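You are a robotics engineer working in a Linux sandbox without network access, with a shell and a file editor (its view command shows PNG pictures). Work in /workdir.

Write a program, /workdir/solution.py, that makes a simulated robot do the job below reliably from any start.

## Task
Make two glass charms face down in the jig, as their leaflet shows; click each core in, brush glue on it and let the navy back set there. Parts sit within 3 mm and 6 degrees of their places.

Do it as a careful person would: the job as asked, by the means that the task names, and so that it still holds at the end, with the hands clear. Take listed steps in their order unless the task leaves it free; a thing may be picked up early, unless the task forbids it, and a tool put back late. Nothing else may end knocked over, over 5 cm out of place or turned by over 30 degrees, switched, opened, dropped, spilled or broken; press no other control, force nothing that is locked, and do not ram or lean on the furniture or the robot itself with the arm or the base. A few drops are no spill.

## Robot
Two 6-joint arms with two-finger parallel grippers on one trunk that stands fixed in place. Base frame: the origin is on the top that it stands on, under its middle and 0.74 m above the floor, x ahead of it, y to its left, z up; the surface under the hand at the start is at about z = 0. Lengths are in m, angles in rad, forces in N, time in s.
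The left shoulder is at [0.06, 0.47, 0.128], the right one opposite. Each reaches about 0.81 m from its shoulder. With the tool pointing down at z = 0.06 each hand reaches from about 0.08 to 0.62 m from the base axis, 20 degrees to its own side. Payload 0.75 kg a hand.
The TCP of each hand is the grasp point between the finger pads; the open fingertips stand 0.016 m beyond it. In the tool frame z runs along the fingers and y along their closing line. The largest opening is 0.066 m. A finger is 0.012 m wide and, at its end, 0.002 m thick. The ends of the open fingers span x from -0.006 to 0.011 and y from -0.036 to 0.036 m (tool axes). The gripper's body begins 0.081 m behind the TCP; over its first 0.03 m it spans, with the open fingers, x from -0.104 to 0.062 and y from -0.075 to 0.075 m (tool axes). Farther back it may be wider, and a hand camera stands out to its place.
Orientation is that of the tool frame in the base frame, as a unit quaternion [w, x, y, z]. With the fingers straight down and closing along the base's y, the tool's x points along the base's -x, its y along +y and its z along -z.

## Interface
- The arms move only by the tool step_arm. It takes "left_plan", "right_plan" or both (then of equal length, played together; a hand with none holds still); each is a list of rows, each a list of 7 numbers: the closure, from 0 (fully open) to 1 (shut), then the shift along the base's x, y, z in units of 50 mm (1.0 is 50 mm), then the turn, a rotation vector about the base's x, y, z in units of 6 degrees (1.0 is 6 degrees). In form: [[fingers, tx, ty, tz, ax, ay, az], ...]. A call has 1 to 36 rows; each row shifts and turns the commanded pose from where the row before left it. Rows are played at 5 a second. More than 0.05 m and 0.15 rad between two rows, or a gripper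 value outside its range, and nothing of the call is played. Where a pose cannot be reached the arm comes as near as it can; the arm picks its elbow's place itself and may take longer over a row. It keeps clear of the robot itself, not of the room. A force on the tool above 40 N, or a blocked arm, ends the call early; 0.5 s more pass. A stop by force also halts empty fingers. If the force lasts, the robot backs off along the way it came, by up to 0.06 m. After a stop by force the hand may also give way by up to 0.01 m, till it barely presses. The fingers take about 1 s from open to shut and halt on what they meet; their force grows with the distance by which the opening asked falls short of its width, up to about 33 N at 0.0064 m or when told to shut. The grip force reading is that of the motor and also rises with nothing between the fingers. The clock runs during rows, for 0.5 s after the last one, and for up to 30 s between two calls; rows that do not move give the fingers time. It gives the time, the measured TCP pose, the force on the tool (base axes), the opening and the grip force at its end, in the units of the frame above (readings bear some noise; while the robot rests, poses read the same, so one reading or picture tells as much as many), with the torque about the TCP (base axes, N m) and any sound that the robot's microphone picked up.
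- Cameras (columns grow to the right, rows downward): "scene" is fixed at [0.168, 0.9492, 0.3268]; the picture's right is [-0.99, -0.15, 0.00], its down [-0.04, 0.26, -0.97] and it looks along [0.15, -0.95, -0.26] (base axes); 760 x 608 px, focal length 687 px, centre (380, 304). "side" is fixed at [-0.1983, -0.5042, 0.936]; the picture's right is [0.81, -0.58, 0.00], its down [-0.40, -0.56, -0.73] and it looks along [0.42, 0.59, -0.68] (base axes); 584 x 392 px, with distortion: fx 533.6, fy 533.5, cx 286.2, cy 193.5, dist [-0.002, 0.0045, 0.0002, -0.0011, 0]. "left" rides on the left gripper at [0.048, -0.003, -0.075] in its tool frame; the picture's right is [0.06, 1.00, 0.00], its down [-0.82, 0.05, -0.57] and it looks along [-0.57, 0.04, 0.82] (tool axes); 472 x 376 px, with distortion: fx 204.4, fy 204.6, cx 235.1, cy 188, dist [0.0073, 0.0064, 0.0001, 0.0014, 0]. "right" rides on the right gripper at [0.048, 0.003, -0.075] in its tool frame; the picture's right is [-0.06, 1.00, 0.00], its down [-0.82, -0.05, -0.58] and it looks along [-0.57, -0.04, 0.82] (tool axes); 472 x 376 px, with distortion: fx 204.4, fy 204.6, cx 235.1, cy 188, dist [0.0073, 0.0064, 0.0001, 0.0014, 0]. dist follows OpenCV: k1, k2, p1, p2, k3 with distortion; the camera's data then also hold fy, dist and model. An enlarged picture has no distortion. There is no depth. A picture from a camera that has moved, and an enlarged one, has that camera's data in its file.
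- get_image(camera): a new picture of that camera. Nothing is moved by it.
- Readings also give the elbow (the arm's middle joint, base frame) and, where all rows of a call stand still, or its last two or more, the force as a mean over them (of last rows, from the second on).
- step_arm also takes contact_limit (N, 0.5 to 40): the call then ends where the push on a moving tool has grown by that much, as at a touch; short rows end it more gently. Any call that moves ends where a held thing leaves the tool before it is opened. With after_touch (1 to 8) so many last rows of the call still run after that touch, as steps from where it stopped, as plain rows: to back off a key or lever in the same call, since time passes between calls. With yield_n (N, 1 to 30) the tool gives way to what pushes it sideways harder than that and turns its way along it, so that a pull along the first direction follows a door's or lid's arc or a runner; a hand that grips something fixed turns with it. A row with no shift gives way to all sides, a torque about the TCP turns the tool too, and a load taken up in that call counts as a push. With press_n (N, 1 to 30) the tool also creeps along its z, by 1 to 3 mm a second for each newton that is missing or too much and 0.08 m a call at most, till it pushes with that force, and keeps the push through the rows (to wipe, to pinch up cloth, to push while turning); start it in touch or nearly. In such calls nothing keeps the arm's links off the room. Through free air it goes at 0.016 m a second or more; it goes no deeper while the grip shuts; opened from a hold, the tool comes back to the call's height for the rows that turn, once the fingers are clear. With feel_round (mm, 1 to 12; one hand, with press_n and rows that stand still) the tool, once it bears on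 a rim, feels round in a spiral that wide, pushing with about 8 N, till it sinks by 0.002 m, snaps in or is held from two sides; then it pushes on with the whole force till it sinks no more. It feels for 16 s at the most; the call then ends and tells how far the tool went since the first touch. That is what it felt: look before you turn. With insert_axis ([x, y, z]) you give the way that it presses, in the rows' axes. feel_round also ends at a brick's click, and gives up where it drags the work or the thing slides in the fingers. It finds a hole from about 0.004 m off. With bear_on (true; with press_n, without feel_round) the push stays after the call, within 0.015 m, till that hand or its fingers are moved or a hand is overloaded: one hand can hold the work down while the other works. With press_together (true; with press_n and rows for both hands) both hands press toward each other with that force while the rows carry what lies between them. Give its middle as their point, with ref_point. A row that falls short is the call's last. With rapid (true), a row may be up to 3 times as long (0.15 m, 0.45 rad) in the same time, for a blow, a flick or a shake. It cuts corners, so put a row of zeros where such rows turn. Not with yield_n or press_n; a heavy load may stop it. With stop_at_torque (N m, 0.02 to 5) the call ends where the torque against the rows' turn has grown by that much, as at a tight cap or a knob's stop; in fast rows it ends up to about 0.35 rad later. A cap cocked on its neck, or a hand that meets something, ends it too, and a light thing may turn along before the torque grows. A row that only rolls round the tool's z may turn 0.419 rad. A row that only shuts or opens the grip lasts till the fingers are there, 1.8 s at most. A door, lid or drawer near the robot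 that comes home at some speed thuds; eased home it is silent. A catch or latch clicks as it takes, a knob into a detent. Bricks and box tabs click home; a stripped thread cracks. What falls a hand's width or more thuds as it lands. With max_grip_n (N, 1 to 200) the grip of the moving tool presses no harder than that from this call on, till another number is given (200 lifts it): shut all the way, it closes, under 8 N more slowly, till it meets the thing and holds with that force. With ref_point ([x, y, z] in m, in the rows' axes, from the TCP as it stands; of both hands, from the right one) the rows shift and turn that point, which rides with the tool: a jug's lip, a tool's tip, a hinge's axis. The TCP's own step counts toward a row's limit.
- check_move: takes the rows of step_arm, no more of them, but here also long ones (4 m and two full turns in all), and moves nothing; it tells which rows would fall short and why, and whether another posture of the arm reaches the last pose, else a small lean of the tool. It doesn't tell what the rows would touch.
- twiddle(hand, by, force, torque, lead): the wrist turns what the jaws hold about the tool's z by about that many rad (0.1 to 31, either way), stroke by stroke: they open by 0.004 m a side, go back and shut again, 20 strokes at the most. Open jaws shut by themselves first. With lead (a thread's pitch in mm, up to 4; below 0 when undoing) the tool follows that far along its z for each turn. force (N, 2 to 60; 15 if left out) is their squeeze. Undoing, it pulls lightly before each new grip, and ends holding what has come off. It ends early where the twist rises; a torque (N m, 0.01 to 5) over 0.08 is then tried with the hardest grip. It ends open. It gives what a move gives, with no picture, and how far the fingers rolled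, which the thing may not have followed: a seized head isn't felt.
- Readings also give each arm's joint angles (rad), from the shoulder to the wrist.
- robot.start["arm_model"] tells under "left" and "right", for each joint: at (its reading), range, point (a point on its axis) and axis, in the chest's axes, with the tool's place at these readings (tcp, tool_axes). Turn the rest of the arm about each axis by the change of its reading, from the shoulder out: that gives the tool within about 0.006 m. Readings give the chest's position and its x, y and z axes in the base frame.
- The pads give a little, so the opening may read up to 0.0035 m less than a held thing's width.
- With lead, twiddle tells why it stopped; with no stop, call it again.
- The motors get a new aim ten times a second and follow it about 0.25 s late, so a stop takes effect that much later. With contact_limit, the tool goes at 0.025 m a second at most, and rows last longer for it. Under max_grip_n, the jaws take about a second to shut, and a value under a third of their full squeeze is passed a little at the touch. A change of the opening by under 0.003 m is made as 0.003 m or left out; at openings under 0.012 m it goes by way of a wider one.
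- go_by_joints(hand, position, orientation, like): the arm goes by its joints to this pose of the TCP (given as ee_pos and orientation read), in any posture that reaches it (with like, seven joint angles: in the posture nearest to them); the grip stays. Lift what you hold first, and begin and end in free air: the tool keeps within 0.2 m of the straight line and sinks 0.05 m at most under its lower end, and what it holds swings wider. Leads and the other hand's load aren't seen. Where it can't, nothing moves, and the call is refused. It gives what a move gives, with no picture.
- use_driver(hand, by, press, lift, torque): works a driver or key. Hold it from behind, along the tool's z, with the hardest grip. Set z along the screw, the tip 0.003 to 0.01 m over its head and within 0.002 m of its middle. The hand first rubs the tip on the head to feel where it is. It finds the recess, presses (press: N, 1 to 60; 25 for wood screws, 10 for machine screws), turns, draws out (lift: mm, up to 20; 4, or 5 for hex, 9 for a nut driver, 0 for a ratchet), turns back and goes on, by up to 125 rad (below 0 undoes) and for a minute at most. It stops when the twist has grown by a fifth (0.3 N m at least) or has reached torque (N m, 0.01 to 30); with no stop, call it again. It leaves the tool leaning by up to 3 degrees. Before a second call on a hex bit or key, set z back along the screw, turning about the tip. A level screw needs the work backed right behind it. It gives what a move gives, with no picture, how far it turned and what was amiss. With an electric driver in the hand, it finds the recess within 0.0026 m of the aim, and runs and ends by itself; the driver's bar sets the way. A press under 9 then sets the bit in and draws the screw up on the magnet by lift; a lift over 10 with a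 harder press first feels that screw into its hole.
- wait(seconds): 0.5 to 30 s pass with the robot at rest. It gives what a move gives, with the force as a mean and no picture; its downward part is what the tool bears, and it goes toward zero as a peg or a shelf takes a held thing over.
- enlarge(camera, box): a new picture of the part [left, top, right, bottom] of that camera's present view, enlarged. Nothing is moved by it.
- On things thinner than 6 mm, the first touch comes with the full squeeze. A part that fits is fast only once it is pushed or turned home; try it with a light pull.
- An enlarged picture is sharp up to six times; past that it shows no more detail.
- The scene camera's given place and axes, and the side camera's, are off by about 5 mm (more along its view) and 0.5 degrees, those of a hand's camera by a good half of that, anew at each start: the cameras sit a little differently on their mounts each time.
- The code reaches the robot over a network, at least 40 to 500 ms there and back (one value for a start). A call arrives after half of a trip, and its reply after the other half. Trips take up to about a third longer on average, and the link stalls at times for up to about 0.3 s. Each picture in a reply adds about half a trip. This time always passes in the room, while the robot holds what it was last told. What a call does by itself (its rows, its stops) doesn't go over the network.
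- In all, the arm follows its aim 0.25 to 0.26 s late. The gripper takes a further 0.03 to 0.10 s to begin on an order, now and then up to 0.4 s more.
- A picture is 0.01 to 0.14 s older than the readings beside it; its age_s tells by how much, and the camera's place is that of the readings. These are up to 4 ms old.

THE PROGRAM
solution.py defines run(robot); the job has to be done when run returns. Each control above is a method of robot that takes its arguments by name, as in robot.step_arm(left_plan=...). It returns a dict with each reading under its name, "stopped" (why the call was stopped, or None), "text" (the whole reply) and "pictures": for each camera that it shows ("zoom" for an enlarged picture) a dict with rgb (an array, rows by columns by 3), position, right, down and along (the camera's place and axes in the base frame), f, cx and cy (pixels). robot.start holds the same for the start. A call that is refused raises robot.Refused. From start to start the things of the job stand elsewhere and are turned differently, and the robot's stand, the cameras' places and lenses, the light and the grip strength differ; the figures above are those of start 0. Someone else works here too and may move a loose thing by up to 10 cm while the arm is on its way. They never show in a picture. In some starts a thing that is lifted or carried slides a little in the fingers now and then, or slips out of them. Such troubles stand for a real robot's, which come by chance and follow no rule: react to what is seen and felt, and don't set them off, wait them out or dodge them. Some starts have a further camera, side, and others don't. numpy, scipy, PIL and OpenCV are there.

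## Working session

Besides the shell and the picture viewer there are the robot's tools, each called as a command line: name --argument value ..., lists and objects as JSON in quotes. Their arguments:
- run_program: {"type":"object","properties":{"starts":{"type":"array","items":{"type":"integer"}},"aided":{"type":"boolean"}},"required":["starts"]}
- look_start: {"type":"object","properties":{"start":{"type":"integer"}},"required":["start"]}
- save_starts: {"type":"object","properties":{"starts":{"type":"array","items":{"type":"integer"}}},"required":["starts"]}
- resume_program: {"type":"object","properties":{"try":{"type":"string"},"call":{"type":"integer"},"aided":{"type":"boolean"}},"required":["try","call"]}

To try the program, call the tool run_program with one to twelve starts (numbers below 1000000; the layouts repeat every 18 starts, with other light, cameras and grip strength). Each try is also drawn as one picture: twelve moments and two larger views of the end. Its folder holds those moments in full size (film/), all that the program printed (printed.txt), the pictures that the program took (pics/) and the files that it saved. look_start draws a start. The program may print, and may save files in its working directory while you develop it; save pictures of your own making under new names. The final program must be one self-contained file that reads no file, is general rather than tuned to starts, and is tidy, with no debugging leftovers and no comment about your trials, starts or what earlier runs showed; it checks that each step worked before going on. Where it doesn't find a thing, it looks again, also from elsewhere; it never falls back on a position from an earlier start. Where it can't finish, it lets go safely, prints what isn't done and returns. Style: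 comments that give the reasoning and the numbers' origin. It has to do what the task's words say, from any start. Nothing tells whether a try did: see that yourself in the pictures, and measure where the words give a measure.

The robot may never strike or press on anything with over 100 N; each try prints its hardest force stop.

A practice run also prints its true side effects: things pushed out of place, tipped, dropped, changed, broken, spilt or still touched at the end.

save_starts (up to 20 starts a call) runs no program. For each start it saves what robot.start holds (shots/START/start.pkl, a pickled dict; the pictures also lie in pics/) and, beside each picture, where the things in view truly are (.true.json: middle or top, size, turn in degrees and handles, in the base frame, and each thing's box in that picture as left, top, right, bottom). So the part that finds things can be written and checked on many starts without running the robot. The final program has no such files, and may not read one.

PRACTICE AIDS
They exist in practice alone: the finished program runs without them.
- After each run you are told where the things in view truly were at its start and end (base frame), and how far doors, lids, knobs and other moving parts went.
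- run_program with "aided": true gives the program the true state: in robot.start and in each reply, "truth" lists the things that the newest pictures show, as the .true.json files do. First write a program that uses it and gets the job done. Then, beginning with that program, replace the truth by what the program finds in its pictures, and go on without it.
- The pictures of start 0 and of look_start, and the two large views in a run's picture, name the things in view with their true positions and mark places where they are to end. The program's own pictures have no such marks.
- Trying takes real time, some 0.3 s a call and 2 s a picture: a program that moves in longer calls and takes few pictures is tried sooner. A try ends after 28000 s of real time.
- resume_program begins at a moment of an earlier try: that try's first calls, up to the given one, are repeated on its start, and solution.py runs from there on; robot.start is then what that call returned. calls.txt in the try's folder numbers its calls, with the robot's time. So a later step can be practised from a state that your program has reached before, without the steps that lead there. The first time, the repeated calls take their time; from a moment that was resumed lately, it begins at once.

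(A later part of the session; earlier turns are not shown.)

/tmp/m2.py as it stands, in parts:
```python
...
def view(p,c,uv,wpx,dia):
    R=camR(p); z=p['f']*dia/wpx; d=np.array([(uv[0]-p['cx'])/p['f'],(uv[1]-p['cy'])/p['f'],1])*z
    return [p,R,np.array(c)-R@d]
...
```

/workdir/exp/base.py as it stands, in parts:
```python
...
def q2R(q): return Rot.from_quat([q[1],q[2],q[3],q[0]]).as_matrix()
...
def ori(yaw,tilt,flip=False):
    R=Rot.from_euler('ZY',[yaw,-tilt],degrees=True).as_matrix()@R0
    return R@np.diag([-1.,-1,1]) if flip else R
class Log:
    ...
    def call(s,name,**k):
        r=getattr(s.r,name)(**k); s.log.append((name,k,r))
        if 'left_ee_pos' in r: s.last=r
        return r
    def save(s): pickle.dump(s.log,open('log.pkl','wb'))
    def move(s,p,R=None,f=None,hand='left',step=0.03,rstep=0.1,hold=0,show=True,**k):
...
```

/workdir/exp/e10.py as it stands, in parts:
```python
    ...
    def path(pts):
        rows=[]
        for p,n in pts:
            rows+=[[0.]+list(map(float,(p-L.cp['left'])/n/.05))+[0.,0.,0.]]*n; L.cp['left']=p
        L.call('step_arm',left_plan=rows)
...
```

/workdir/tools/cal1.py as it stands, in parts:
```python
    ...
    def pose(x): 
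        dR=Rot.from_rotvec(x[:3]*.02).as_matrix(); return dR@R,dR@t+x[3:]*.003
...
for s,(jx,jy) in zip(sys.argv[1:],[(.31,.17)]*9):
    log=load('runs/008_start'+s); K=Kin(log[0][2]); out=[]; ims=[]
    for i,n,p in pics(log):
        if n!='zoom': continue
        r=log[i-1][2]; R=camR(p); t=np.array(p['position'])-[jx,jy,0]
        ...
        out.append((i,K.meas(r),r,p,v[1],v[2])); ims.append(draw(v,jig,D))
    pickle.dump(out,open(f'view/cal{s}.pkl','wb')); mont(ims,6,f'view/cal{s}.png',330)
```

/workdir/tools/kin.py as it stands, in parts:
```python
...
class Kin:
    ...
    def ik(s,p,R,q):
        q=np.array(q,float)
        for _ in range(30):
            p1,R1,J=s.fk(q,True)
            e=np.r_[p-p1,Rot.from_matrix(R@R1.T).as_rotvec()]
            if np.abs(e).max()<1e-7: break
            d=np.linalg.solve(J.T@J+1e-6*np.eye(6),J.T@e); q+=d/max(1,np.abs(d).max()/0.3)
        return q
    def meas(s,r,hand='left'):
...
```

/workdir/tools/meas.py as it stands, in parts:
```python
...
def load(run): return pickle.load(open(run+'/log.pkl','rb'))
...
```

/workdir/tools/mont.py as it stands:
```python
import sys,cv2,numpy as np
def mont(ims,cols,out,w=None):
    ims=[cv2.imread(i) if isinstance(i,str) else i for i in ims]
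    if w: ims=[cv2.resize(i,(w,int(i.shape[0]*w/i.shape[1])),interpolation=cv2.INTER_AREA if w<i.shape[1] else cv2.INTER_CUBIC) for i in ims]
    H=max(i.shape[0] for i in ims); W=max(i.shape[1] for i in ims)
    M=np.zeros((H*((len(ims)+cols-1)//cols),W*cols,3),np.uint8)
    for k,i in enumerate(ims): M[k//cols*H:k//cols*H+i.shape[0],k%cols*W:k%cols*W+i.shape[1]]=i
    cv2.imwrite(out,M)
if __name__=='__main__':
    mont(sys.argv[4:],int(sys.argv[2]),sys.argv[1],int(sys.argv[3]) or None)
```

```bash
cd /workdir; cat > tools/rnd2.py <<'E'
import sys; sys.path.insert(0,'tools')
from meas import *; from kin import *
np.set_printoptions(linewidth=200,suppress=True,formatter={'float':lambda x:'%5.1f'%x})
def qmul(a,b): return np.r_[a[0]*b[0]-a[1:]@b[1:],a[0]*b[1:]+b[0]*a[1:]+np.cross(a[1:],b[1:])]
N=lambda q:q/np.linalg.norm(q)
def viaE(seq,d,deg=False):
    return lambda q:Rot.from_euler(seq,Rot.from_quat(q[[1,2,3,0]]).as_euler(seq,degrees=deg).round(d),degrees=deg).as_quat()[[3,0,1,2]]
H={'none':lambda q:q,'q3':lambda q:q.round(3),'q3n':lambda q:N(N(q).round(3)),'q4':lambda q:N(N(q).round(4)),'q2':lambda q:N(N(q).round(2)),
 'rv3':lambda q:Rot.from_rotvec(Rot.from_quat(q[[1,2,3,0]]).as_rotvec().round(3)).as_quat()[[3,0,1,2]],'e3':viaE('xyz',3),'ed1':viaE('xyz',1,True)}
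def cmds(log,h,rowd=9,rvd=9):
    st=log[0][2]; p=np.array(st['left_ee_pos']); q=np.array(st['left_orientation']); out=[]
    for name,k,r in log[1:]:
        if name in('step_arm','wait'):
            for row in k.get('left_plan',[]):
                row=np.array(row); p=(p+row[1:4]*.05).round(4); d=Rot.from_rotvec((row[4:7].round(rowd)*np.radians(6)).round(rvd)).as_quat()[[3,0,1,2]]
                q=h(qmul(d,q))
            out.append((p.copy(),q2R(q),r))
    return out
for run in sys.argv[1:]:
    log=load(run); K=Kin(log[0][2]); Q=[K.meas(c[2]) for c in cmds(log,H['none'])]
    for nm,a in [(k,(h,)) for k,h in H.items()]+[('row2',(H['none'],2)),('rvrow3',(H['none'],9,3))]:
        E=np.array([K.ik(p,R,q)-q for (p,R,r),q in zip(cmds(log,*a),Q)])*1e3
        print(nm,'sd',E.std(0),'e4',E[:24,3])
E
python3 tools/rnd2.py runs/008_start0 runs/008_start1
```

```text
none sd [  7.8  18.6  21.7  11.0  16.7  15.4] e4 [  2.0  -3.4  -8.1   3.6  10.7  11.7 -11.6  13.3  13.3 -11.6 -23.2  -0.2   1.3   4.3 -12.0   1.4  -4.1  -8.9  14.7  14.7 -17.8   1.4   7.9   7.2]
q3 sd [  8.6  17.0  19.8  13.0  15.7  16.2] e4 [ -3.6  -8.7 -14.6   1.5   6.9   8.6  -9.6  15.6  14.7 -12.8 -27.2   4.4   6.8  11.7 -10.2   7.0  -0.5 -14.3  17.5  26.4 -25.3  -7.7   7.5   9.8]
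q3n sd [  9.6  16.8  19.8  16.1  15.7  17.9] e4 [ -3.6  -8.7 -14.6   2.4  10.4  12.5 -13.5  18.7  20.3 -18.9 -34.9   0.3   2.0   7.4 -18.5   1.3  -5.9 -20.9  20.8  24.7 -31.2 -13.5   3.0  13.7]
q4 sd [  7.9  18.8  22.0  11.0  17.0  15.3] e4 [  2.0  -3.4  -8.0   4.0  11.0  12.1 -11.9  13.6  13.6 -11.6 -23.0  -0.4   1.2   4.2 -12.3   1.6  -3.7  -8.9  14.5  14.7 -17.0   2.3   7.9   6.5]
q2 sd [ 77.0 127.7 187.1 166.0 204.0 133.1] e4 [  2.0  -3.4  -1.1 -31.2 -42.6 -46.4 -21.5 120.2 144.8 -57.7 -152.0 212.1 290.5 262.5  39.0 229.3 263.4 -159.7 222.4 484.1  -4.1 -159.7 265.7 251.7]
rv3 sd [  6.8  18.2  19.8   8.9  15.2  14.2] e4 [  2.1  -3.7  -8.9   2.4   8.9  10.0  -9.4   9.8   9.8  -9.0 -18.1  -2.1  -0.1   1.4  -7.4  -0.9  -5.6  -0.8   7.4   3.5 -12.5  10.9   2.9  -2.8]
e3 sd [  7.8  18.8  22.3  11.2  17.2  16.3] e4 [  3.2  -2.4  -7.5   3.1   9.2   9.9 -10.6  16.5  15.7 -12.5 -26.0   2.2   2.7   6.6 -12.1   3.1  -1.1 -11.4  15.5  17.3 -15.8   2.7   6.7   5.5]
ed1 sd [  7.4  19.8  23.2   9.4  18.5  14.4] e4 [ -1.5  -7.3 -12.1   3.3  10.5  12.4 -13.3   6.2   5.6  -9.2 -12.2  -6.6  -3.0  -1.1  -9.4  -2.6  -3.1   0.6   2.0  -0.7  -7.3  13.5   7.6   0.6]
row2 sd [ 10.9  18.3  20.4  18.8  18.2  22.0] e4 [  3.4  -1.9  -7.2   6.8  12.9  13.8 -19.4  23.7  24.9 -26.4 -40.1 -13.7 -13.1 -10.0 -31.8 -16.9 -23.0 -17.6  24.9  23.1 -27.4  -9.3   5.6  12.4]
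rvrow3 sd [ 11.2  18.7  23.0  20.7  19.6  25.1] e4 [  3.4  -2.0  -7.3   3.1   9.4  10.1 -17.6  30.7  30.4 -27.3 -49.1  -0.4   0.8   7.9 -21.5   4.7  -1.0 -31.0  29.5  32.9 -32.6 -12.1  11.8  18.5]
none sd [  9.5  20.9  23.2  13.5  21.2  19.7] e4 [  5.4  -1.8  -9.0   1.4  12.5  11.9 -19.1  11.7  11.8 -16.6 -26.5  -5.6  -0.7   6.2  -4.6  -2.5  -9.5 -10.1  19.9   7.2 -22.7  11.6   8.1  -2.2]
q3 sd [  9.1  22.0  25.0  11.9  22.5  19.4] e4 [  4.7   0.2  -7.8   3.9  12.7  11.2 -11.2   0.1  -1.4  -5.4  -8.0  -3.7   1.3   5.6   7.0   1.0  -5.1  -0.7  14.0   7.3 -18.7  16.6  13.6  -3.4]
q3n sd [  8.4  21.6  24.7  11.3  21.3  24.0] e4 [  4.7   0.2  -7.8   4.8  16.2  15.0 -15.7   9.8   5.2  -8.8 -16.9   1.5   6.7  12.3   8.8   3.7  -1.2  -4.6  16.2   4.6 -18.5  13.0   9.4  -3.4]
q4 sd [  9.5  21.1  23.5  13.7  21.6  19.6] e4 [  5.4  -1.8  -9.0   1.8  12.8  12.3 -19.5  12.1  12.0 -16.6 -26.2  -5.9  -0.8   6.1  -4.8  -2.3  -9.1 -10.1  19.7   7.2 -21.8  12.5   8.1  -2.8]
q2 sd [ 75.7 129.7 189.4 164.3 205.3 131.8] e4 [  5.4  -1.8  -2.0 -33.4 -40.8 -46.2 -29.1 118.7 143.3 -62.7 -155.2 206.6 288.5 264.6  46.5 225.6 258.1 -160.8 227.8 476.5  -9.2 -149.9 265.8 242.3]
rv3 sd [  9.2  20.6  21.8  13.1  20.4  19.5] e4 [  5.9  -1.5  -9.1   0.7  11.1  10.4 -16.3   7.3   8.2 -14.0 -22.3  -7.9  -3.4   2.2  -1.7  -5.8 -12.1  -3.7  14.3  -2.6 -18.4  19.9   2.9 -10.8]
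e3 sd [  9.2  20.5  22.6  13.6  21.0  20.0] e4 [  5.9  -1.9  -9.7   0.1  10.4   9.8 -17.9  14.8  14.1 -18.7 -30.9  -5.8  -1.6   6.4  -7.3  -2.8  -8.9 -13.1  19.5   5.0 -21.4  13.9   3.8  -7.0]
ed1 sd [  9.7  23.9  28.3  14.4  26.0  21.0] e4 [  5.1  -0.9  -8.1   3.9  14.9  14.1 -18.5   5.2   2.6  -9.3 -10.9  -6.0   1.2   6.2   6.7  -1.1  -2.2   1.0   6.3  -4.6  -6.8  28.3  12.2  -9.0]
row2 sd [ 12.1  20.4  21.8  20.7  22.5  23.1] e4 [  5.6  -2.1 -10.1   3.4  13.7  13.5 -27.7  21.8  23.7 -32.8 -44.7 -20.9 -16.9  -9.6 -26.9 -22.3 -30.2 -19.3  30.5  14.7 -33.7  -0.2   4.5   3.1]
rvrow3 sd [ 11.8  20.5  23.8  21.1  22.5  27.4] e4 [  5.6  -2.3 -10.2  -0.3  10.2   9.7 -25.9  28.7  29.2 -33.7 -53.6  -7.6  -3.1   8.3 -16.4  -0.7  -8.2 -32.7  35.0  24.4 -39.0  -3.0  10.6   9.0]
```

```bash
cd /workdir; cat > exp/e12.py <<'E'
def run(robot):
    L=Log(robot); K=Kin(robot.start)
    def pos(): return np.array(L.last['left_ee_pos'])
    def path(pts):
        rows=[]; c=L.cp['left'].round(4)
        for p,n in pts:
            a=c
            for i in range(n):
                g=(a+(p-a)*(i+1)/n).round(4); rows.append([0.]+list(map(float,(g-c)/.05))+[0.,0.,0.]); c=g
        L.cp['left']=c; L.call('step_arm',left_plan=rows)
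    def trim(T,R,d,n):
        rad=np.r_[T[:2]-[.06,.47],0]; rad/=np.linalg.norm(rad); lat=np.cross([0,0,1],rad)
        off=np.array([0,0,.02])+lat*.007; u=off/np.linalg.norm(off)
        C=T-[0,0,.004]; out=[]
        for it in range(7):
            path([(C+off,2),(C+u*d,3),(C,n)])
            e=pos()-T; out.append([e@rad*1e3,e@lat*1e3,e[2]*1e3])
        out=np.array(out); print(d,n,'mean',out.mean(0).round(1),'sd',out.std(0,ddof=1).round(2))
    try:
        for p,y,t in [([.31,.20,.06],-45,0)]:
            L.move(np.array(p)+[0,0,.06],ori(y,t),show=False)
            for d,n in((.003,6),(.003,12),(.002,20)): trim(np.array(p),ori(y,t),d,n)
        L.move([.31,.2,.15],ori(0,0),show=False)
        for ax in(1,2):
            for m in(.3,.8,1.2,2.8,3.2):
                row=[0.]*7; row[4+ax]=m*1e-3/np.radians(6); R1=q2R(L.last['left_orientation'])
                L.call('step_arm',left_plan=[row]*20)
                print(ax,m,'asked',m*20,'got',(Rot.from_matrix(q2R(L.last['left_orientation'])@R1.T).as_rotvec()*1e3).round(0))
    finally:
        L.save()
E
cat exp/base.py tools/kin.py exp/e12.py > solution.py
```

```text
(no output)
```

run_program --starts '[1,3]' --aided true

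```text
start 1: the program ran to its end; ended at 145 s after 33 calls; force stops 0; side effects: none; picture: runs/015_start1/film.png
truly, at the start (base frame, m): brass bezel middle [0.409, 0.14, 0.004], turned -16.0 degrees; glass cabochon middle [0.272, 0.449, 0.018], turned -118.0 degrees; picture disc middle [0.31, 0.35, 0.019], turned -118.0 degrees; navy card back middle [0.374, 0.316, 0.019], turned -118.0 degrees; brass bezel middle [0.167, -0.104, 0.004], turned -29.0 degrees; glass cabochon middle [0.283, -0.077, 0.018], turned -89.0 degrees; picture disc middle [0.361, -0.005, 0.019], turned -89.0 degrees; navy card back middle [0.433, -0.004, 0.019], turned -89.0 degrees; inked core middle [0.343, 0.411, 0.02], turned -118.0 degrees; inked core middle [0.363, -0.075, 0.02], turned -89.0 degrees; album page middle [0.375, -0.463, 0.017], turned -90.0 degrees; album page middle [0.375, -0.551, 0.017], turned -90.0 degrees; album front cover middle [0.375, -0.375, 0.018], turned -90.0 degrees; album leaflet middle [0.559, -0.375, 0.133], turned -90.0 degrees; page board middle [0.375, -0.375, 0.008], turned -90.0 degrees; left layer board middle [0.322, 0.383, 0.009], turned -118.0 degrees
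truly, at the end (base frame, m): brass bezel middle [0.409, 0.14, 0.004], turned -16.0 degrees; glass cabochon middle [0.272, 0.449, 0.018], turned -118.0 degrees; picture disc middle [0.31, 0.35, 0.019], turned -118.0 degrees; navy card back middle [0.374, 0.316, 0.019], turned -118.0 degrees; brass bezel middle [0.167, -0.104, 0.004], turned -29.0 degrees; glass cabochon middle [0.283, -0.077, 0.018], turned -89.0 degrees; picture disc middle [0.361, -0.005, 0.019], turned -89.0 degrees; navy card back middle [0.433, -0.004, 0.019], turned -89.0 degrees; inked core middle [0.343, 0.411, 0.02], turned -118.0 degrees; inked core middle [0.363, -0.075, 0.02], turned -89.0 degrees; album page middle [0.375, -0.463, 0.017], turned -90.0 degrees; album page middle [0.375, -0.551, 0.017], turned -90.0 degrees; album front cover middle [0.375, -0.375, 0.018], turned -90.0 degrees; album leaflet middle [0.559, -0.375, 0.133], turned -90.0 degrees; page board middle [0.375, -0.375, 0.008], turned -90.0 degrees; left layer board middle [0.322, 0.383, 0.009], turned -118.0 degrees
0.003 6 mean [-0.9  1.1 -0.4] sd [0.65 0.28 0.57]
0.003 12 mean [-0.8  0.9 -1.1] sd [0.43 0.61 0.52]
0.002 20 mean [-1.5  0.6 -2. ] sd [0.44 0.32 0.67]
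1 0.3 asked 6.0 got [-4. -4.  2.]
1 0.8 asked 16.0 got [-10.  12.   8.]
1 1.2 asked 24.0 got [-6. 20. -4.]
1 2.8 asked 56.0 got [-4. 54.  0.]
1 3.2 asked 64.0 got [ 2. 58. -2.]
2 0.3 asked 6.0 got [ 2. -0.  6.]
2 0.8 asked 16.0 got [-5.  4. 18.]
2 1.2 asked 24.0 got [ 2. -2. 22.]
2 2.8 asked 56.0 got [ 3.  4. 62.]
2 3.2 asked 64.0 got [ 3.  4. 60.]

start 3: the program ran to its end; ended at 144 s after 33 calls; force stops 0; side effects: none; picture: runs/015_start3/film.png
truly, at the start (base frame, m): brass bezel middle [0.108, 0.164, 0.004], turned -178.0 degrees; glass cabochon middle [0.207, 0.392, 0.018], turned -69.0 degrees; picture disc middle [0.307, 0.355, 0.019], turned -69.0 degrees; navy card back middle [0.374, 0.381, 0.019], turned -69.0 degrees; brass bezel middle [0.411, 0.147, 0.004], turned -1.0 degrees; glass cabochon middle [0.235, -0.088, 0.018], turned -74.0 degrees; picture disc middle [0.293, 0.002, 0.019], turned -74.0 degrees; navy card back middle [0.362, 0.021, 0.019], turned -74.0 degrees; inked core middle [0.281, 0.421, 0.02], turned -69.0 degrees; inked core middle [0.312, -0.066, 0.02], turned -74.0 degrees; album page middle [0.375, -0.463, 0.017], turned -90.0 degrees; album page middle [0.375, -0.551, 0.017], turned -90.0 degrees; album front cover middle [0.375, -0.375, 0.018], turned -90.0 degrees; album leaflet middle [0.559, -0.375, 0.133], turned -90.0 degrees; page board middle [0.375, -0.375, 0.008], turned -90.0 degrees; nut board middle [0.245, -0.525, 0.004], turned -90.0 degrees
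truly, at the end (base frame, m): brass bezel middle [0.108, 0.164, 0.004], turned -178.0 degrees; glass cabochon middle [0.207, 0.392, 0.018], turned -69.0 degrees; picture disc middle [0.307, 0.355, 0.019], turned -69.0 degrees; navy card back middle [0.374, 0.381, 0.019], turned -69.0 degrees; brass bezel middle [0.411, 0.147, 0.004], turned -1.0 degrees; glass cabochon middle [0.235, -0.088, 0.018], turned -74.0 degrees; picture disc middle [0.293, 0.002, 0.019], turned -74.0 degrees; navy card back middle [0.362, 0.021, 0.019], turned -74.0 degrees; inked core middle [0.281, 0.421, 0.02], turned -69.0 degrees; inked core middle [0.312, -0.066, 0.02], turned -74.0 degrees; album page middle [0.375, -0.463, 0.017], turned -90.0 degrees; album page middle [0.375, -0.551, 0.017], turned -90.0 degrees; album front cover middle [0.375, -0.375, 0.018], turned -90.0 degrees; album leaflet middle [0.559, -0.375, 0.133], turned -90.0 degrees; page board middle [0.375, -0.375, 0.008], turned -90.0 degrees; left layer board middle [0.289, 0.386, 0.009], turned -69.0 degrees
0.003 6 mean [-1.2  0.8 -0.9] sd [0.54 0.62 0.35]
0.003 12 mean [-1.2  0.3 -0.4] sd [0.41 0.2  0.5 ]
0.002 20 mean [-1.8 -0.2 -1.6] sd [0.43 0.36 0.28]
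1 0.3 asked 6.0 got [-4. -4.  4.]
1 0.8 asked 16.0 got [-4. 10.  0.]
1 1.2 asked 24.0 got [-6. 22.  4.]
1 2.8 asked 56.0 got [-2. 50. -2.]
1 3.2 asked 64.0 got [ 2. 64.  2.]
2 0.3 asked 6.0 got [-4. -0.  4.]
2 0.8 asked 16.0 got [ 1.  2. 16.]
2 1.2 asked 24.0 got [-2. -2. 26.]
2 2.8 asked 56.0 got [ 3.  4. 58.]
2 3.2 asked 64.0 got [ 5.  2. 60.]
```

```bash
cd /workdir; ls runs/009_start0/pics/*.png | tail -11; F=$(ls runs/009_start0/pics/*zoom.png | sed -n 11,14p); G=$(ls runs/009_start0/pics/*zoom.png | sed -n 15,18p);  python3 tools/mont.py view/a.png 4 472 $F $G
```

```text
runs/009_start0/pics/027_zoom.png
runs/009_start0/pics/030_zoom.png
runs/009_start0/pics/033_zoom.png
runs/009_start0/pics/035_zoom.png
runs/009_start0/pics/037_zoom.png
runs/009_start0/pics/038_left.png
runs/009_start0/pics/050_zoom.png
runs/009_start0/pics/063_zoom.png
runs/009_start0/pics/076_zoom.png
runs/009_start0/pics/093_zoom.png
runs/009_start0/pics/110_zoom.png
```

View /workdir/view/a.png

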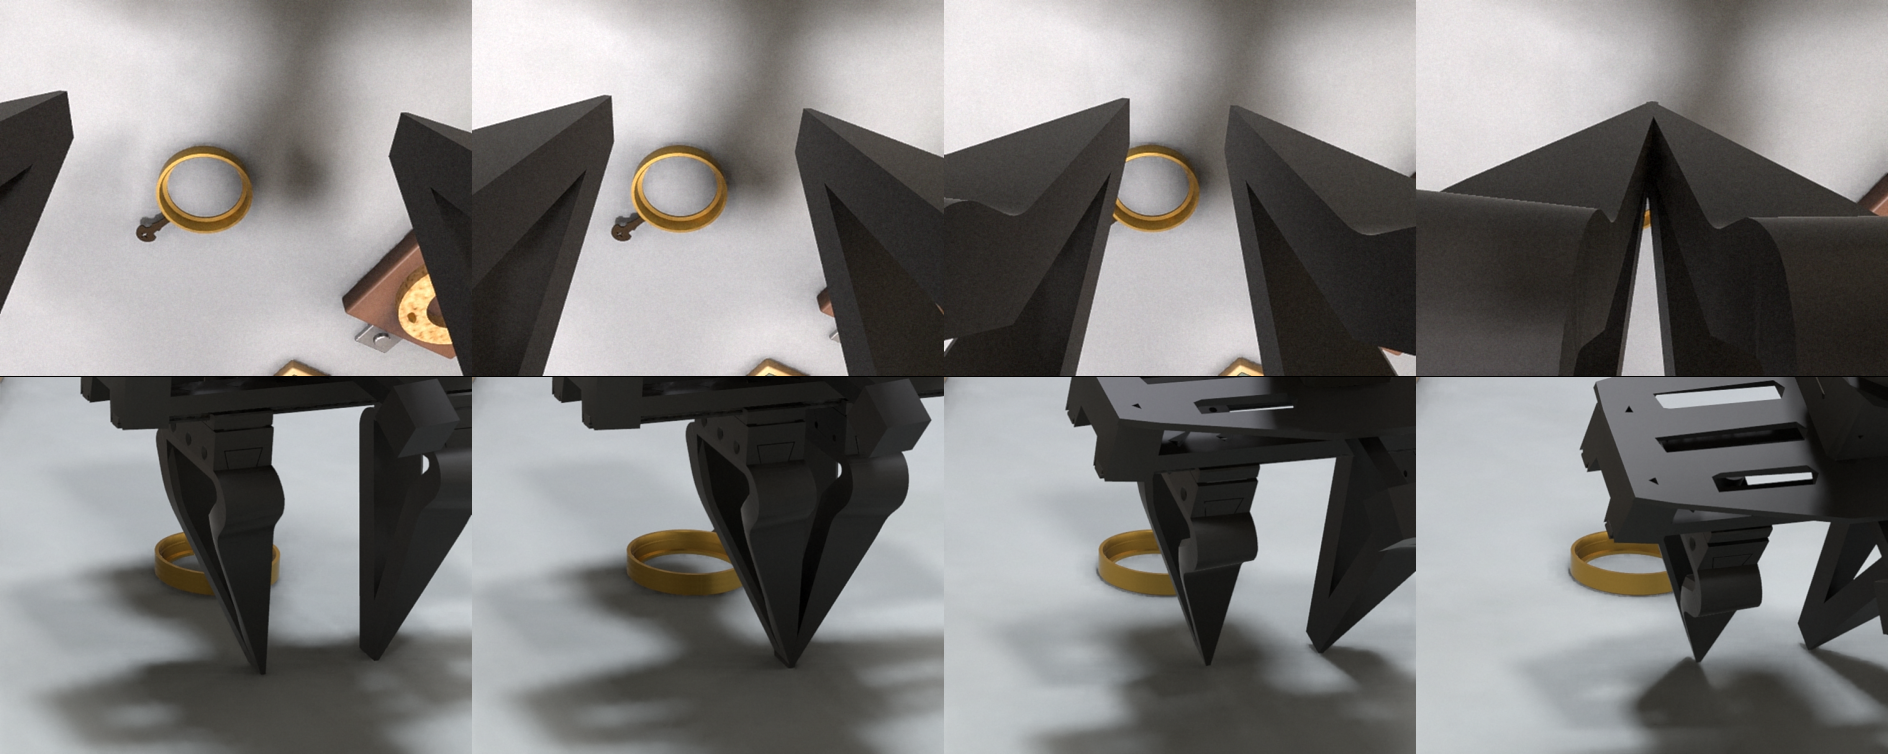

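```bash
mkdir -p /workdir/src; cd /workdir; cat > src/10_core.py <<'E'
import cv2
import numpy as np
from scipy.spatial.transform import Rotation

MM = 0.001
DEG = np.pi / 180
X, Y, Z = np.eye(3)


# ---------------------------------------------------------------- geometry

def unit(v):
    v = np.asarray(v, float)
    return v / np.linalg.norm(v, axis=-1, keepdims=True)


def wrap(angle):
    return (angle + np.pi) % (2 * np.pi) - np.pi


def turn(vector):
    """The rotation matrix of a rotation vector."""
    return cv2.Rodrigues(np.array(vector, float))[0]


def turn_between(first, second):
    """The rotation vector, in base axes, that takes one orientation to another."""
    return Rotation.from_matrix(second @ first.T).as_rotvec()


class Pose:
    """A frame: the orientation R and the origin p. `a @ b` chains frames or maps points."""

    def __init__(self, R=np.eye(3), p=(0, 0, 0)):
        self.R, self.p = R, np.array(p, float)

    def __matmul__(self, other):
        if isinstance(other, Pose):
            return Pose(self.R @ other.R, self.R @ other.p + self.p)
        return np.asarray(other) @ self.R.T + self.p

    def inverse(self):
        return Pose(self.R.T, -self.R.T @ self.p)

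    def shifted(self, by):
        return Pose(self.R, self.p + by)

    def nudged(self, x):
        """Shifted by x[:3] and turned about its own origin by x[3:], both in base axes."""
        return Pose(turn(x[3:]) @ self.R, self.p + x[:3])

    @property
    def yaw(self):
        return np.arctan2(self.R[1, 0], self.R[0, 0])

    @property
    def slant(self):
        return np.arccos(np.clip(self.R[2, 2], -1, 1))


def flat(x, y, z, yaw=0.0):
    return Pose(turn(Z * yaw), (x, y, z))


def pointing(yaw, lean):
    """The tool's orientation: fingers down, leaning by `lean` toward the heading `yaw`.

    The closing line stays level, and the hand camera is on the side opposite to `yaw`.
    """
    return turn(Z * yaw) @ turn(-Y * lean) @ np.diag([-1.0, 1, -1])


def least_squares(misfit, sigma, softness, start=None, rounds=5):
    """Gauss-Newton with a prior of width `sigma` about zero; returns x and its covariance.

    Misfits beyond `softness` count less and less (Cauchy), as they are mostly wrong matches.
    """
    sigma = np.asarray(sigma, float)
    x = np.zeros(len(sigma)) if start is None else start / sigma
    for _ in range(rounds):
        r = misfit(x * sigma)
        J = np.stack([misfit((x + 1e-3 * e) * sigma) - r for e in np.eye(len(x))], 1) / 1e-3
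        step = np.zeros(len(x))
        for _ in range(3):
            w = 1 / (1 + ((r + J @ step) / softness) ** 2) / softness ** 2
            H = J.T @ (w[:, None] * J) + np.eye(len(x))
            step = -np.linalg.solve(H, J.T @ (w * r) + x)
        x = x + step
    return x * sigma, np.linalg.inv(H) * np.outer(sigma, sigma)


class Chain:
    """The six joints of an arm, from robot.start["arm_model"]."""

    def __init__(self, start, hand):
        model, chest = start["arm_model"][hand], np.array(start["chest position"])
        ranges = np.array(model["range"])
        self.used = ranges[:, 1] > ranges[:, 0]
        self.low, self.high = ranges[self.used].T
        self.at = np.array(model["at"])[self.used]
        self.points = np.array(model["point"])[self.used] + chest
        self.axes = unit(np.array(model["axis"])[self.used])
        self.tool = Pose(Rotation.from_matrix(np.array(model["tool_axes"]).T).as_matrix(),
                         model["tcp"] + chest)

    def links(self, q):
        """The tool's pose, and each joint's axis and point, at the angles q."""
        frame, axes, points = Pose(), [], []
        for axis, point, angle in zip(self.axes, self.points, q - self.at):
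            axes.append(frame.R @ axis)
            points.append(frame @ point)
            R = turn(axis * angle)
            frame = frame @ Pose(R, point - R @ point)
        return frame @ self.tool, np.array(axes), np.array(points)

    def forward(self, q):
        return self.links(q)[0]

    def inverse(self, goal, q):
        """The angles near q that put the tool at `goal`, or None if there are none."""
        q = np.array(q, float)
        for _ in range(40):
            tool, axes, points = self.links(q)
            error = np.r_[goal.p - tool.p, turn_between(tool.R, goal.R)]
            if np.abs(error).max() < 1e-6:
                return q
            J = np.vstack([np.cross(axes, tool.p - points).T, axes.T])
            step = np.linalg.solve(J.T @ J + 1e-6 * np.eye(6), J.T @ error)
            q += step / max(1, np.abs(step).max() / 0.3)
        return None


class Model:
    """Where the hand and its camera truly are when the motors read certain angles.

    The readings are wrong mainly by a constant angle at each joint, and the camera sits a
    little off its mount. `errors` holds the camera's shift and turn (6), then the angles of
    joints 2 to 6. An error of joint 1 would turn everything alike, so it doesn't matter.
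    """
    # The robot's description gives about 3 mm and 0.3 degrees for the camera, and up to
    # 6 degrees for the hand, nearly all of it in the three wrist joints.
    SPREAD = np.r_[[3 * MM] * 3, [0.4 * DEG] * 3, [0.25 * DEG] * 2, [3 * DEG] * 3]

    def __init__(self, start):
        self.chain = Chain(start, "left")
        self.given_mount = self.chain.tool.inverse() @ given_pose(start["pictures"]["left"])
        self.errors = np.zeros(11)

    def offsets(self, errors=None):
        return np.r_[0, (self.errors if errors is None else errors)[6:11]]

    def hand(self, q, errors=None):
        return self.chain.forward(q + self.offsets(errors))

    def mount(self, errors=None):
        return self.given_mount.nudged((self.errors if errors is None else errors)[:6])

    def camera(self, q, errors=None):
        return self.hand(q, errors) @ self.mount(errors)


def given_pose(picture):
    axes = np.array([picture["right"], picture["down"], picture["along"]]).T
    return Pose(Rotation.from_matrix(axes).as_matrix(), picture["position"])


# ---------------------------------------------------------------- pictures

class View:
    """One picture of the hand camera, with the joint angles and the opening it was taken at."""

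    def __init__(self, picture, model, q, gap):
        self.model, self.gap, self.f = model, gap, picture["f"]
        # The given centre counts from the picture's corner, arrays from the first pixel's middle.
        self.centre = np.array([picture["cx"], picture["cy"]]) - 0.5
        rgb = np.asarray(picture["rgb"])
        if "dist" in picture:
            lens = np.array([[self.f, 0, self.centre[0]], [0, self.f, self.centre[1]], [0, 0, 1]])
            given = lens.copy()
            given[1, 1] = picture["fy"]
            rgb = cv2.undistort(rgb, given, np.array(picture["dist"], float), None, lens)
        self.rgb = cv2.GaussianBlur(rgb.astype(np.float32), (0, 0), 0.9)
        self.size = np.array(rgb.shape[1::-1])
        self.q = model.chain.inverse(given_pose(picture) @ model.given_mount.inverse(), q)

    @property
    def camera(self):
        return self.model.camera(self.q)

    @property
    def hand(self):
        return self.model.hand(self.q)

    def pixels(self, camera, points):
        local = (points - camera.p) @ camera.R
        return self.centre + self.f * local[..., :2] / np.maximum(local[..., 2:], 5 * MM)

    def sample(self, uv):
        uv = uv.astype(np.float32)
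        return cv2.remap(self.rgb, uv[..., 0], uv[..., 1], cv2.INTER_CUBIC,
                         borderMode=cv2.BORDER_REPLICATE).clip(0, 255)

    def inside(self, uv, margin=3):
        return ((uv > margin) & (uv < self.size - 1 - margin)).all(-1)

    def free(self, uv, margin=1.5 * MM):
        """Which of these pixels lie in the picture and are not behind a finger."""
        free = self.inside(uv)
        for side in (-1, 1):
            corners = self.pixels(self.model.mount(), finger_corners(side, self.gap))
            # The finger fills the angle that its three outline edges enclose.
            middle, hidden = (corners[0] + corners[3]) / 2, True
            for a, b in zip(corners[:-1], corners[1:]):
                across = unit([b[1] - a[1], a[0] - b[0]])
                across *= np.sign((middle - a) @ across)
                hidden = hidden & ((uv - a) @ across > -margin * self.f / 0.1)
            free &= ~hidden
        return free


class Outline:
    """Points on the edges of a thing, in its own frame.

    Each has the edge's direction, a direction across it, and the change of log colour
    expected when crossing that way. Log ratios don't depend on exposure or colour cast.
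    """

    def __init__(self, points, along, across, change):
        self.columns = [np.broadcast_to(np.array(c, float), np.shape(points))
                        for c in (points, along, across, change)]
        self.points, self.along, self.across, self.change = self.columns

    def __add__(self, other):
        return Outline(*map(np.concatenate, zip(self.columns, other.columns)))

    def __getitem__(self, chosen):
        return Outline(*(column[chosen] for column in self.columns))

    def __len__(self):
        return len(self.points)

    def placed(self, pose):
        return Outline(pose @ self.points, self.along @ pose.R.T, self.across @ pose.R.T, self.change)

    def facing(self, eye):
        """How much the wall under each point faces the eye, from -1 to 1."""
        return (unit(eye - self.points) * self.across).sum(1)


def spokes(count):
    angles = np.arange(count) * 2 * np.pi / count
    return np.stack([np.cos(angles), np.sin(angles), 0 * angles], 1)


def circle(radius, z, change, count=72):
    out = spokes(count)
    return Outline(radius * out + z * Z, np.cross(Z, out), out, change)


def segment(a, b, across, change, count):
    share = np.linspace(0.1, 0.9, count)[:, None]
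    return Outline(a + share * (b - a), unit(b - a), across, change)


class Matches:
    """For each point of an outline, the edge that a picture shows within `reach` pixels."""

    def __init__(self, view, camera, outline, reach, masked=True, least=0.05):
        uv = view.pixels(camera, outline.points)
        seen = view.free(uv) if masked else view.inside(uv)
        outline, uv = outline[seen], uv[seen]
        self.view, self.sought = view, len(uv)
        if not len(uv):
            self.points, self.uv, self.normals, self.strength = outline.points, uv, uv, np.zeros(0)
            return
        along = unit(view.pixels(camera, outline.points + 1e-4 * outline.along) - uv)
        normals = along[:, ::-1] * [1, -1]
        across = view.pixels(camera, outline.points + 1e-4 * outline.across) - uv
        normals *= np.where((normals * across).sum(1) < 0, -1, 1)[:, None]
        steps = np.arange(-reach - 1.5, reach + 1.6, 0.5)
        line = uv[:, None] + steps[:, None] * normals[:, None]
        # Averaging along the edge takes out the grain.
        colours = sum(view.sample(line + k * along[:, None]) for k in (-1.5, 0, 1.5)) / 3
        slope = colours[:, 4:] - colours[:, :-4]
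        level = colours.mean(1, keepdims=True) + 10
        score = (slope / level * unit(outline.change)[:, None]).sum(2)
        steps = steps[2:-2]
        peak = (score[:, 1:-1] >= score[:, :-2]) & (score[:, 1:-1] >= score[:, 2:])
        weighed = score[:, 1:-1] * peak * np.exp(-0.5 * (steps[1:-1] / reach) ** 2)
        k, rows = weighed.argmax(1) + 1, np.arange(len(uv))
        before, best, after = (score[rows, k + i] for i in (-1, 0, 1))
        shift = steps[k] + 0.25 * (before - after) / np.minimum(before - 2 * best + after, -1e-9)
        found = weighed.max(1) > least
        self.points, self.normals, self.strength = outline.points[found], normals[found], best[found]
        self.uv = (uv + shift[:, None] * normals)[found]

    def misfit(self, camera):
        """In pixels across the edges, for the camera's pose in the outline's frame."""
        return ((self.view.pixels(camera, self.points) - self.uv) * self.normals).sum(1)

    def support(self, camera, within=1.0):
        """The share of the points sought that have an edge where the outline puts it."""
        return (np.abs(self.misfit(camera)) < within).sum() / max(self.sought, 1)
E
cat > src/20_shapes.py <<'E'


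# ---------------------------------------------------------------- shapes

LIGHTER = np.ones(3)
FINGER = dict(xa=4.5, za=16., xb=-5., zb=16., y=0., t=1., ux=.2, uy=.4, dx=-.4, dy=0.)
JIG = dict(R=29.7, Rz=19.5, r=16.5, rz=20., a=40., b=80., h=11.5, n=40.)


def finger_corners(side, gap):
    """A finger's outline as the hand camera sees it, in the tool frame."""
    F = FINGER
    return (np.array([[F['xa'] + 25 * F['ux'], F['y'] + F['t'] + 25 * F['uy'], F['za'] - 25],
                      [F['xa'], F['y'], F['za']], [F['xb'], F['y'], F['zb']],
                      [F['xb'] + 25 * F['dx'], F['y'] + 25 * F['dy'], F['zb'] - 25]]) * MM + Y * gap / 2) * [1, side, 1]


def finger_outline(gap):
    parts = []
    for side in (-1, 1):
        back, near, far, under = finger_corners(side, gap)
        parts += [segment(near + side * FINGER['t'] * MM * Y, back, X, LIGHTER, 16),
                  segment(near, far, -side * Y, LIGHTER, 12), segment(far, under, -side * Y, LIGHTER, 16)]
    return sum(parts[1:], parts[0])


def jig_outline(eye):
    D = {k: v * MM for k, v in JIG.items()}
    parts = []
    for side in (-1, 1):
        nest = Pose(p=side * D['n'] * Y)
        rim, hole = circle(D['R'], D['Rz'], -LIGHTER, 90).placed(nest), circle(D['r'], D['rz'], LIGHTER, 60).placed(nest)
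        parts += [rim[rim.facing(eye) < -0.05], hole[hole.facing(eye) > 0.05]]
    corners = np.array([[1, 1, 1], [-1, 1, 1], [-1, -1, 1], [1, -1, 1]]) * [D['a'], D['b'], D['h']]
    for a, b in zip(corners, np.roll(corners, -1, 0)):
        edge = segment(a, b, np.cross(unit(b - a), Z), [-0.1, 0.5, 0.8], 24)
        over = edge.points + (eye - edge.points) * (20 * MM - D['h']) / (eye[2] - D['h'])
        clear = np.hypot(over[:, 0], np.abs(over[:, 1]) - 40 * MM) > 32 * MM
        parts.append(edge[clear & (edge.facing(eye) < -0.03)])
    return sum(parts[1:], parts[0])
E
cat > tools/lib.py <<'E'
import glob,pickle,sys,os
sys.path.insert(0,'/workdir/tools')
from mont import mont
for _f in sorted(glob.glob('/workdir/src/[1-8]*.py')): exec(compile(open(_f).read(),_f,'exec'))
np.set_printoptions(linewidth=200,suppress=True,precision=2)
def load(run): return pickle.load(open(run+'/log.pkl','rb'))
def views_of(log,model):
    out=[]; last=log[0][2]
    for i,(n,k,r) in enumerate(log[1:],1):
        if 'left_ee_pos' in r: last=r
        if k.get('camera')=='left':
            v=View(list(r['pictures'].values())[0],model,np.array(last['left_joint angles'])[model.chain.used],last['left_finger_gap']); v.i=i; v.kind=n; v.raw=list(r['pictures'].values())[0]['rgb']; out.append(v)
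    return out
def paint(v,items,k=1):
    im=cv2.resize(v.rgb.astype(np.uint8)[:,:,::-1],None,fx=k,fy=k,interpolation=cv2.INTER_CUBIC)
    for uv,col in items:
        for u in (np.reshape(uv,(-1,2))+.5)*k-.5:
            if np.abs(u).max()<5000: cv2.circle(im,tuple((u*16).round().astype(int).tolist()),14,col,-1,cv2.LINE_AA,4)
    return im
E
sed -i "s#runs/008_start'+s#runs/'+s#; s#view/cal{s}#view/cal_{s}#g" tools/cal1.py; sed -i "s#if n!='zoom': continue#if n!='zoom' or log[i][1]['box'][0]!=118: continue#" tools/cal1.py
python3 tools/cal1.py 008_start0 008_start1 008_start6 008_start14 009_start0 009_start6
cat > tools/dims.py <<'E'
from lib import *
runs=['008_start0','008_start1','008_start6','008_start14','009_start0','009_start6']; S=[]
for run in runs:
    log=load('runs/'+run); M=Model(log[0][2]); V={v.i:v for v in views_of(log,M)}
    cal=pickle.load(open(f'view/cal_{run}.pkl','rb')); JV=[V[c[0]] for c in cal]; C=[Pose(c[4],c[5]) for c in cal]
    ms=[Matches(v,c,jig_outline(c.p),2.5) for v,c in zip(JV,C)]
    jig=lambda x:flat(.31+x[11],.17+x[12],0,x[13])
    f=lambda x:np.concatenate([m.misfit(jig(x).inverse()@M.camera(m.view.q,x)) for m in ms])
    sg=np.r_[Model.SPREAD,.05,.05,.1]; x,_=least_squares(f,sg,8); x,_=least_squares(f,sg,.6,x); M.errors=x[:11]
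    FV=[v for v in V.values() if v.kind=='enlarge' and v not in JV and v.gap>.015] or JV[:6]
    print(run,x*1e3,np.median(np.abs(f(x))).round(2)); S.append([M,JV,FV,x,log])
pickle.dump([s[3] for s in S],open('view/x0.pkl','wb'))
ims=[paint(v,[(v.pixels(M.mount(),finger_outline(v.gap).points),(255,0,255))]) for M,JV,FV,x,log in S[2:] for v in FV[:3]]
mont(ims,4,'view/a.png')
E
python3 tools/dims.py
```

```text
008_start0 [ -2.02  -0.49   0.54  -0.54   2.78   0.72   2.07   1.66 -22.93 -31.14 -31.56  33.23  -7.4    9.37] 0.36
008_start1 [  1.15   0.94   2.61   2.01   1.    -0.4    2.48  -1.03  11.22   3.55   8.05 -26.8  -11.63  -3.65] 0.44
008_start6 [ -2.46  -0.02  -1.21  -1.63  -1.03   1.08   1.74   1.38  40.28 -41.33 -58.63 -21.73 -15.25  -6.57] 0.39
008_start14 [  2.07   2.15  -5.08   1.96   1.75  -0.59  -0.53   2.63  22.19  -1.74   0.67 -27.51 -12.48  -2.54] 0.42
009_start0 [ -1.48   0.54   0.55   3.56   0.05   0.37   2.82   1.27 -24.51 -30.1  -27.37  33.32  -6.65  13.21] 0.41
009_start6 [ -2.28   0.33  -0.78   0.52  -2.66   1.08   1.29   1.77  40.53 -41.68 -63.61 -21.76 -15.2  -11.61] 0.42
```

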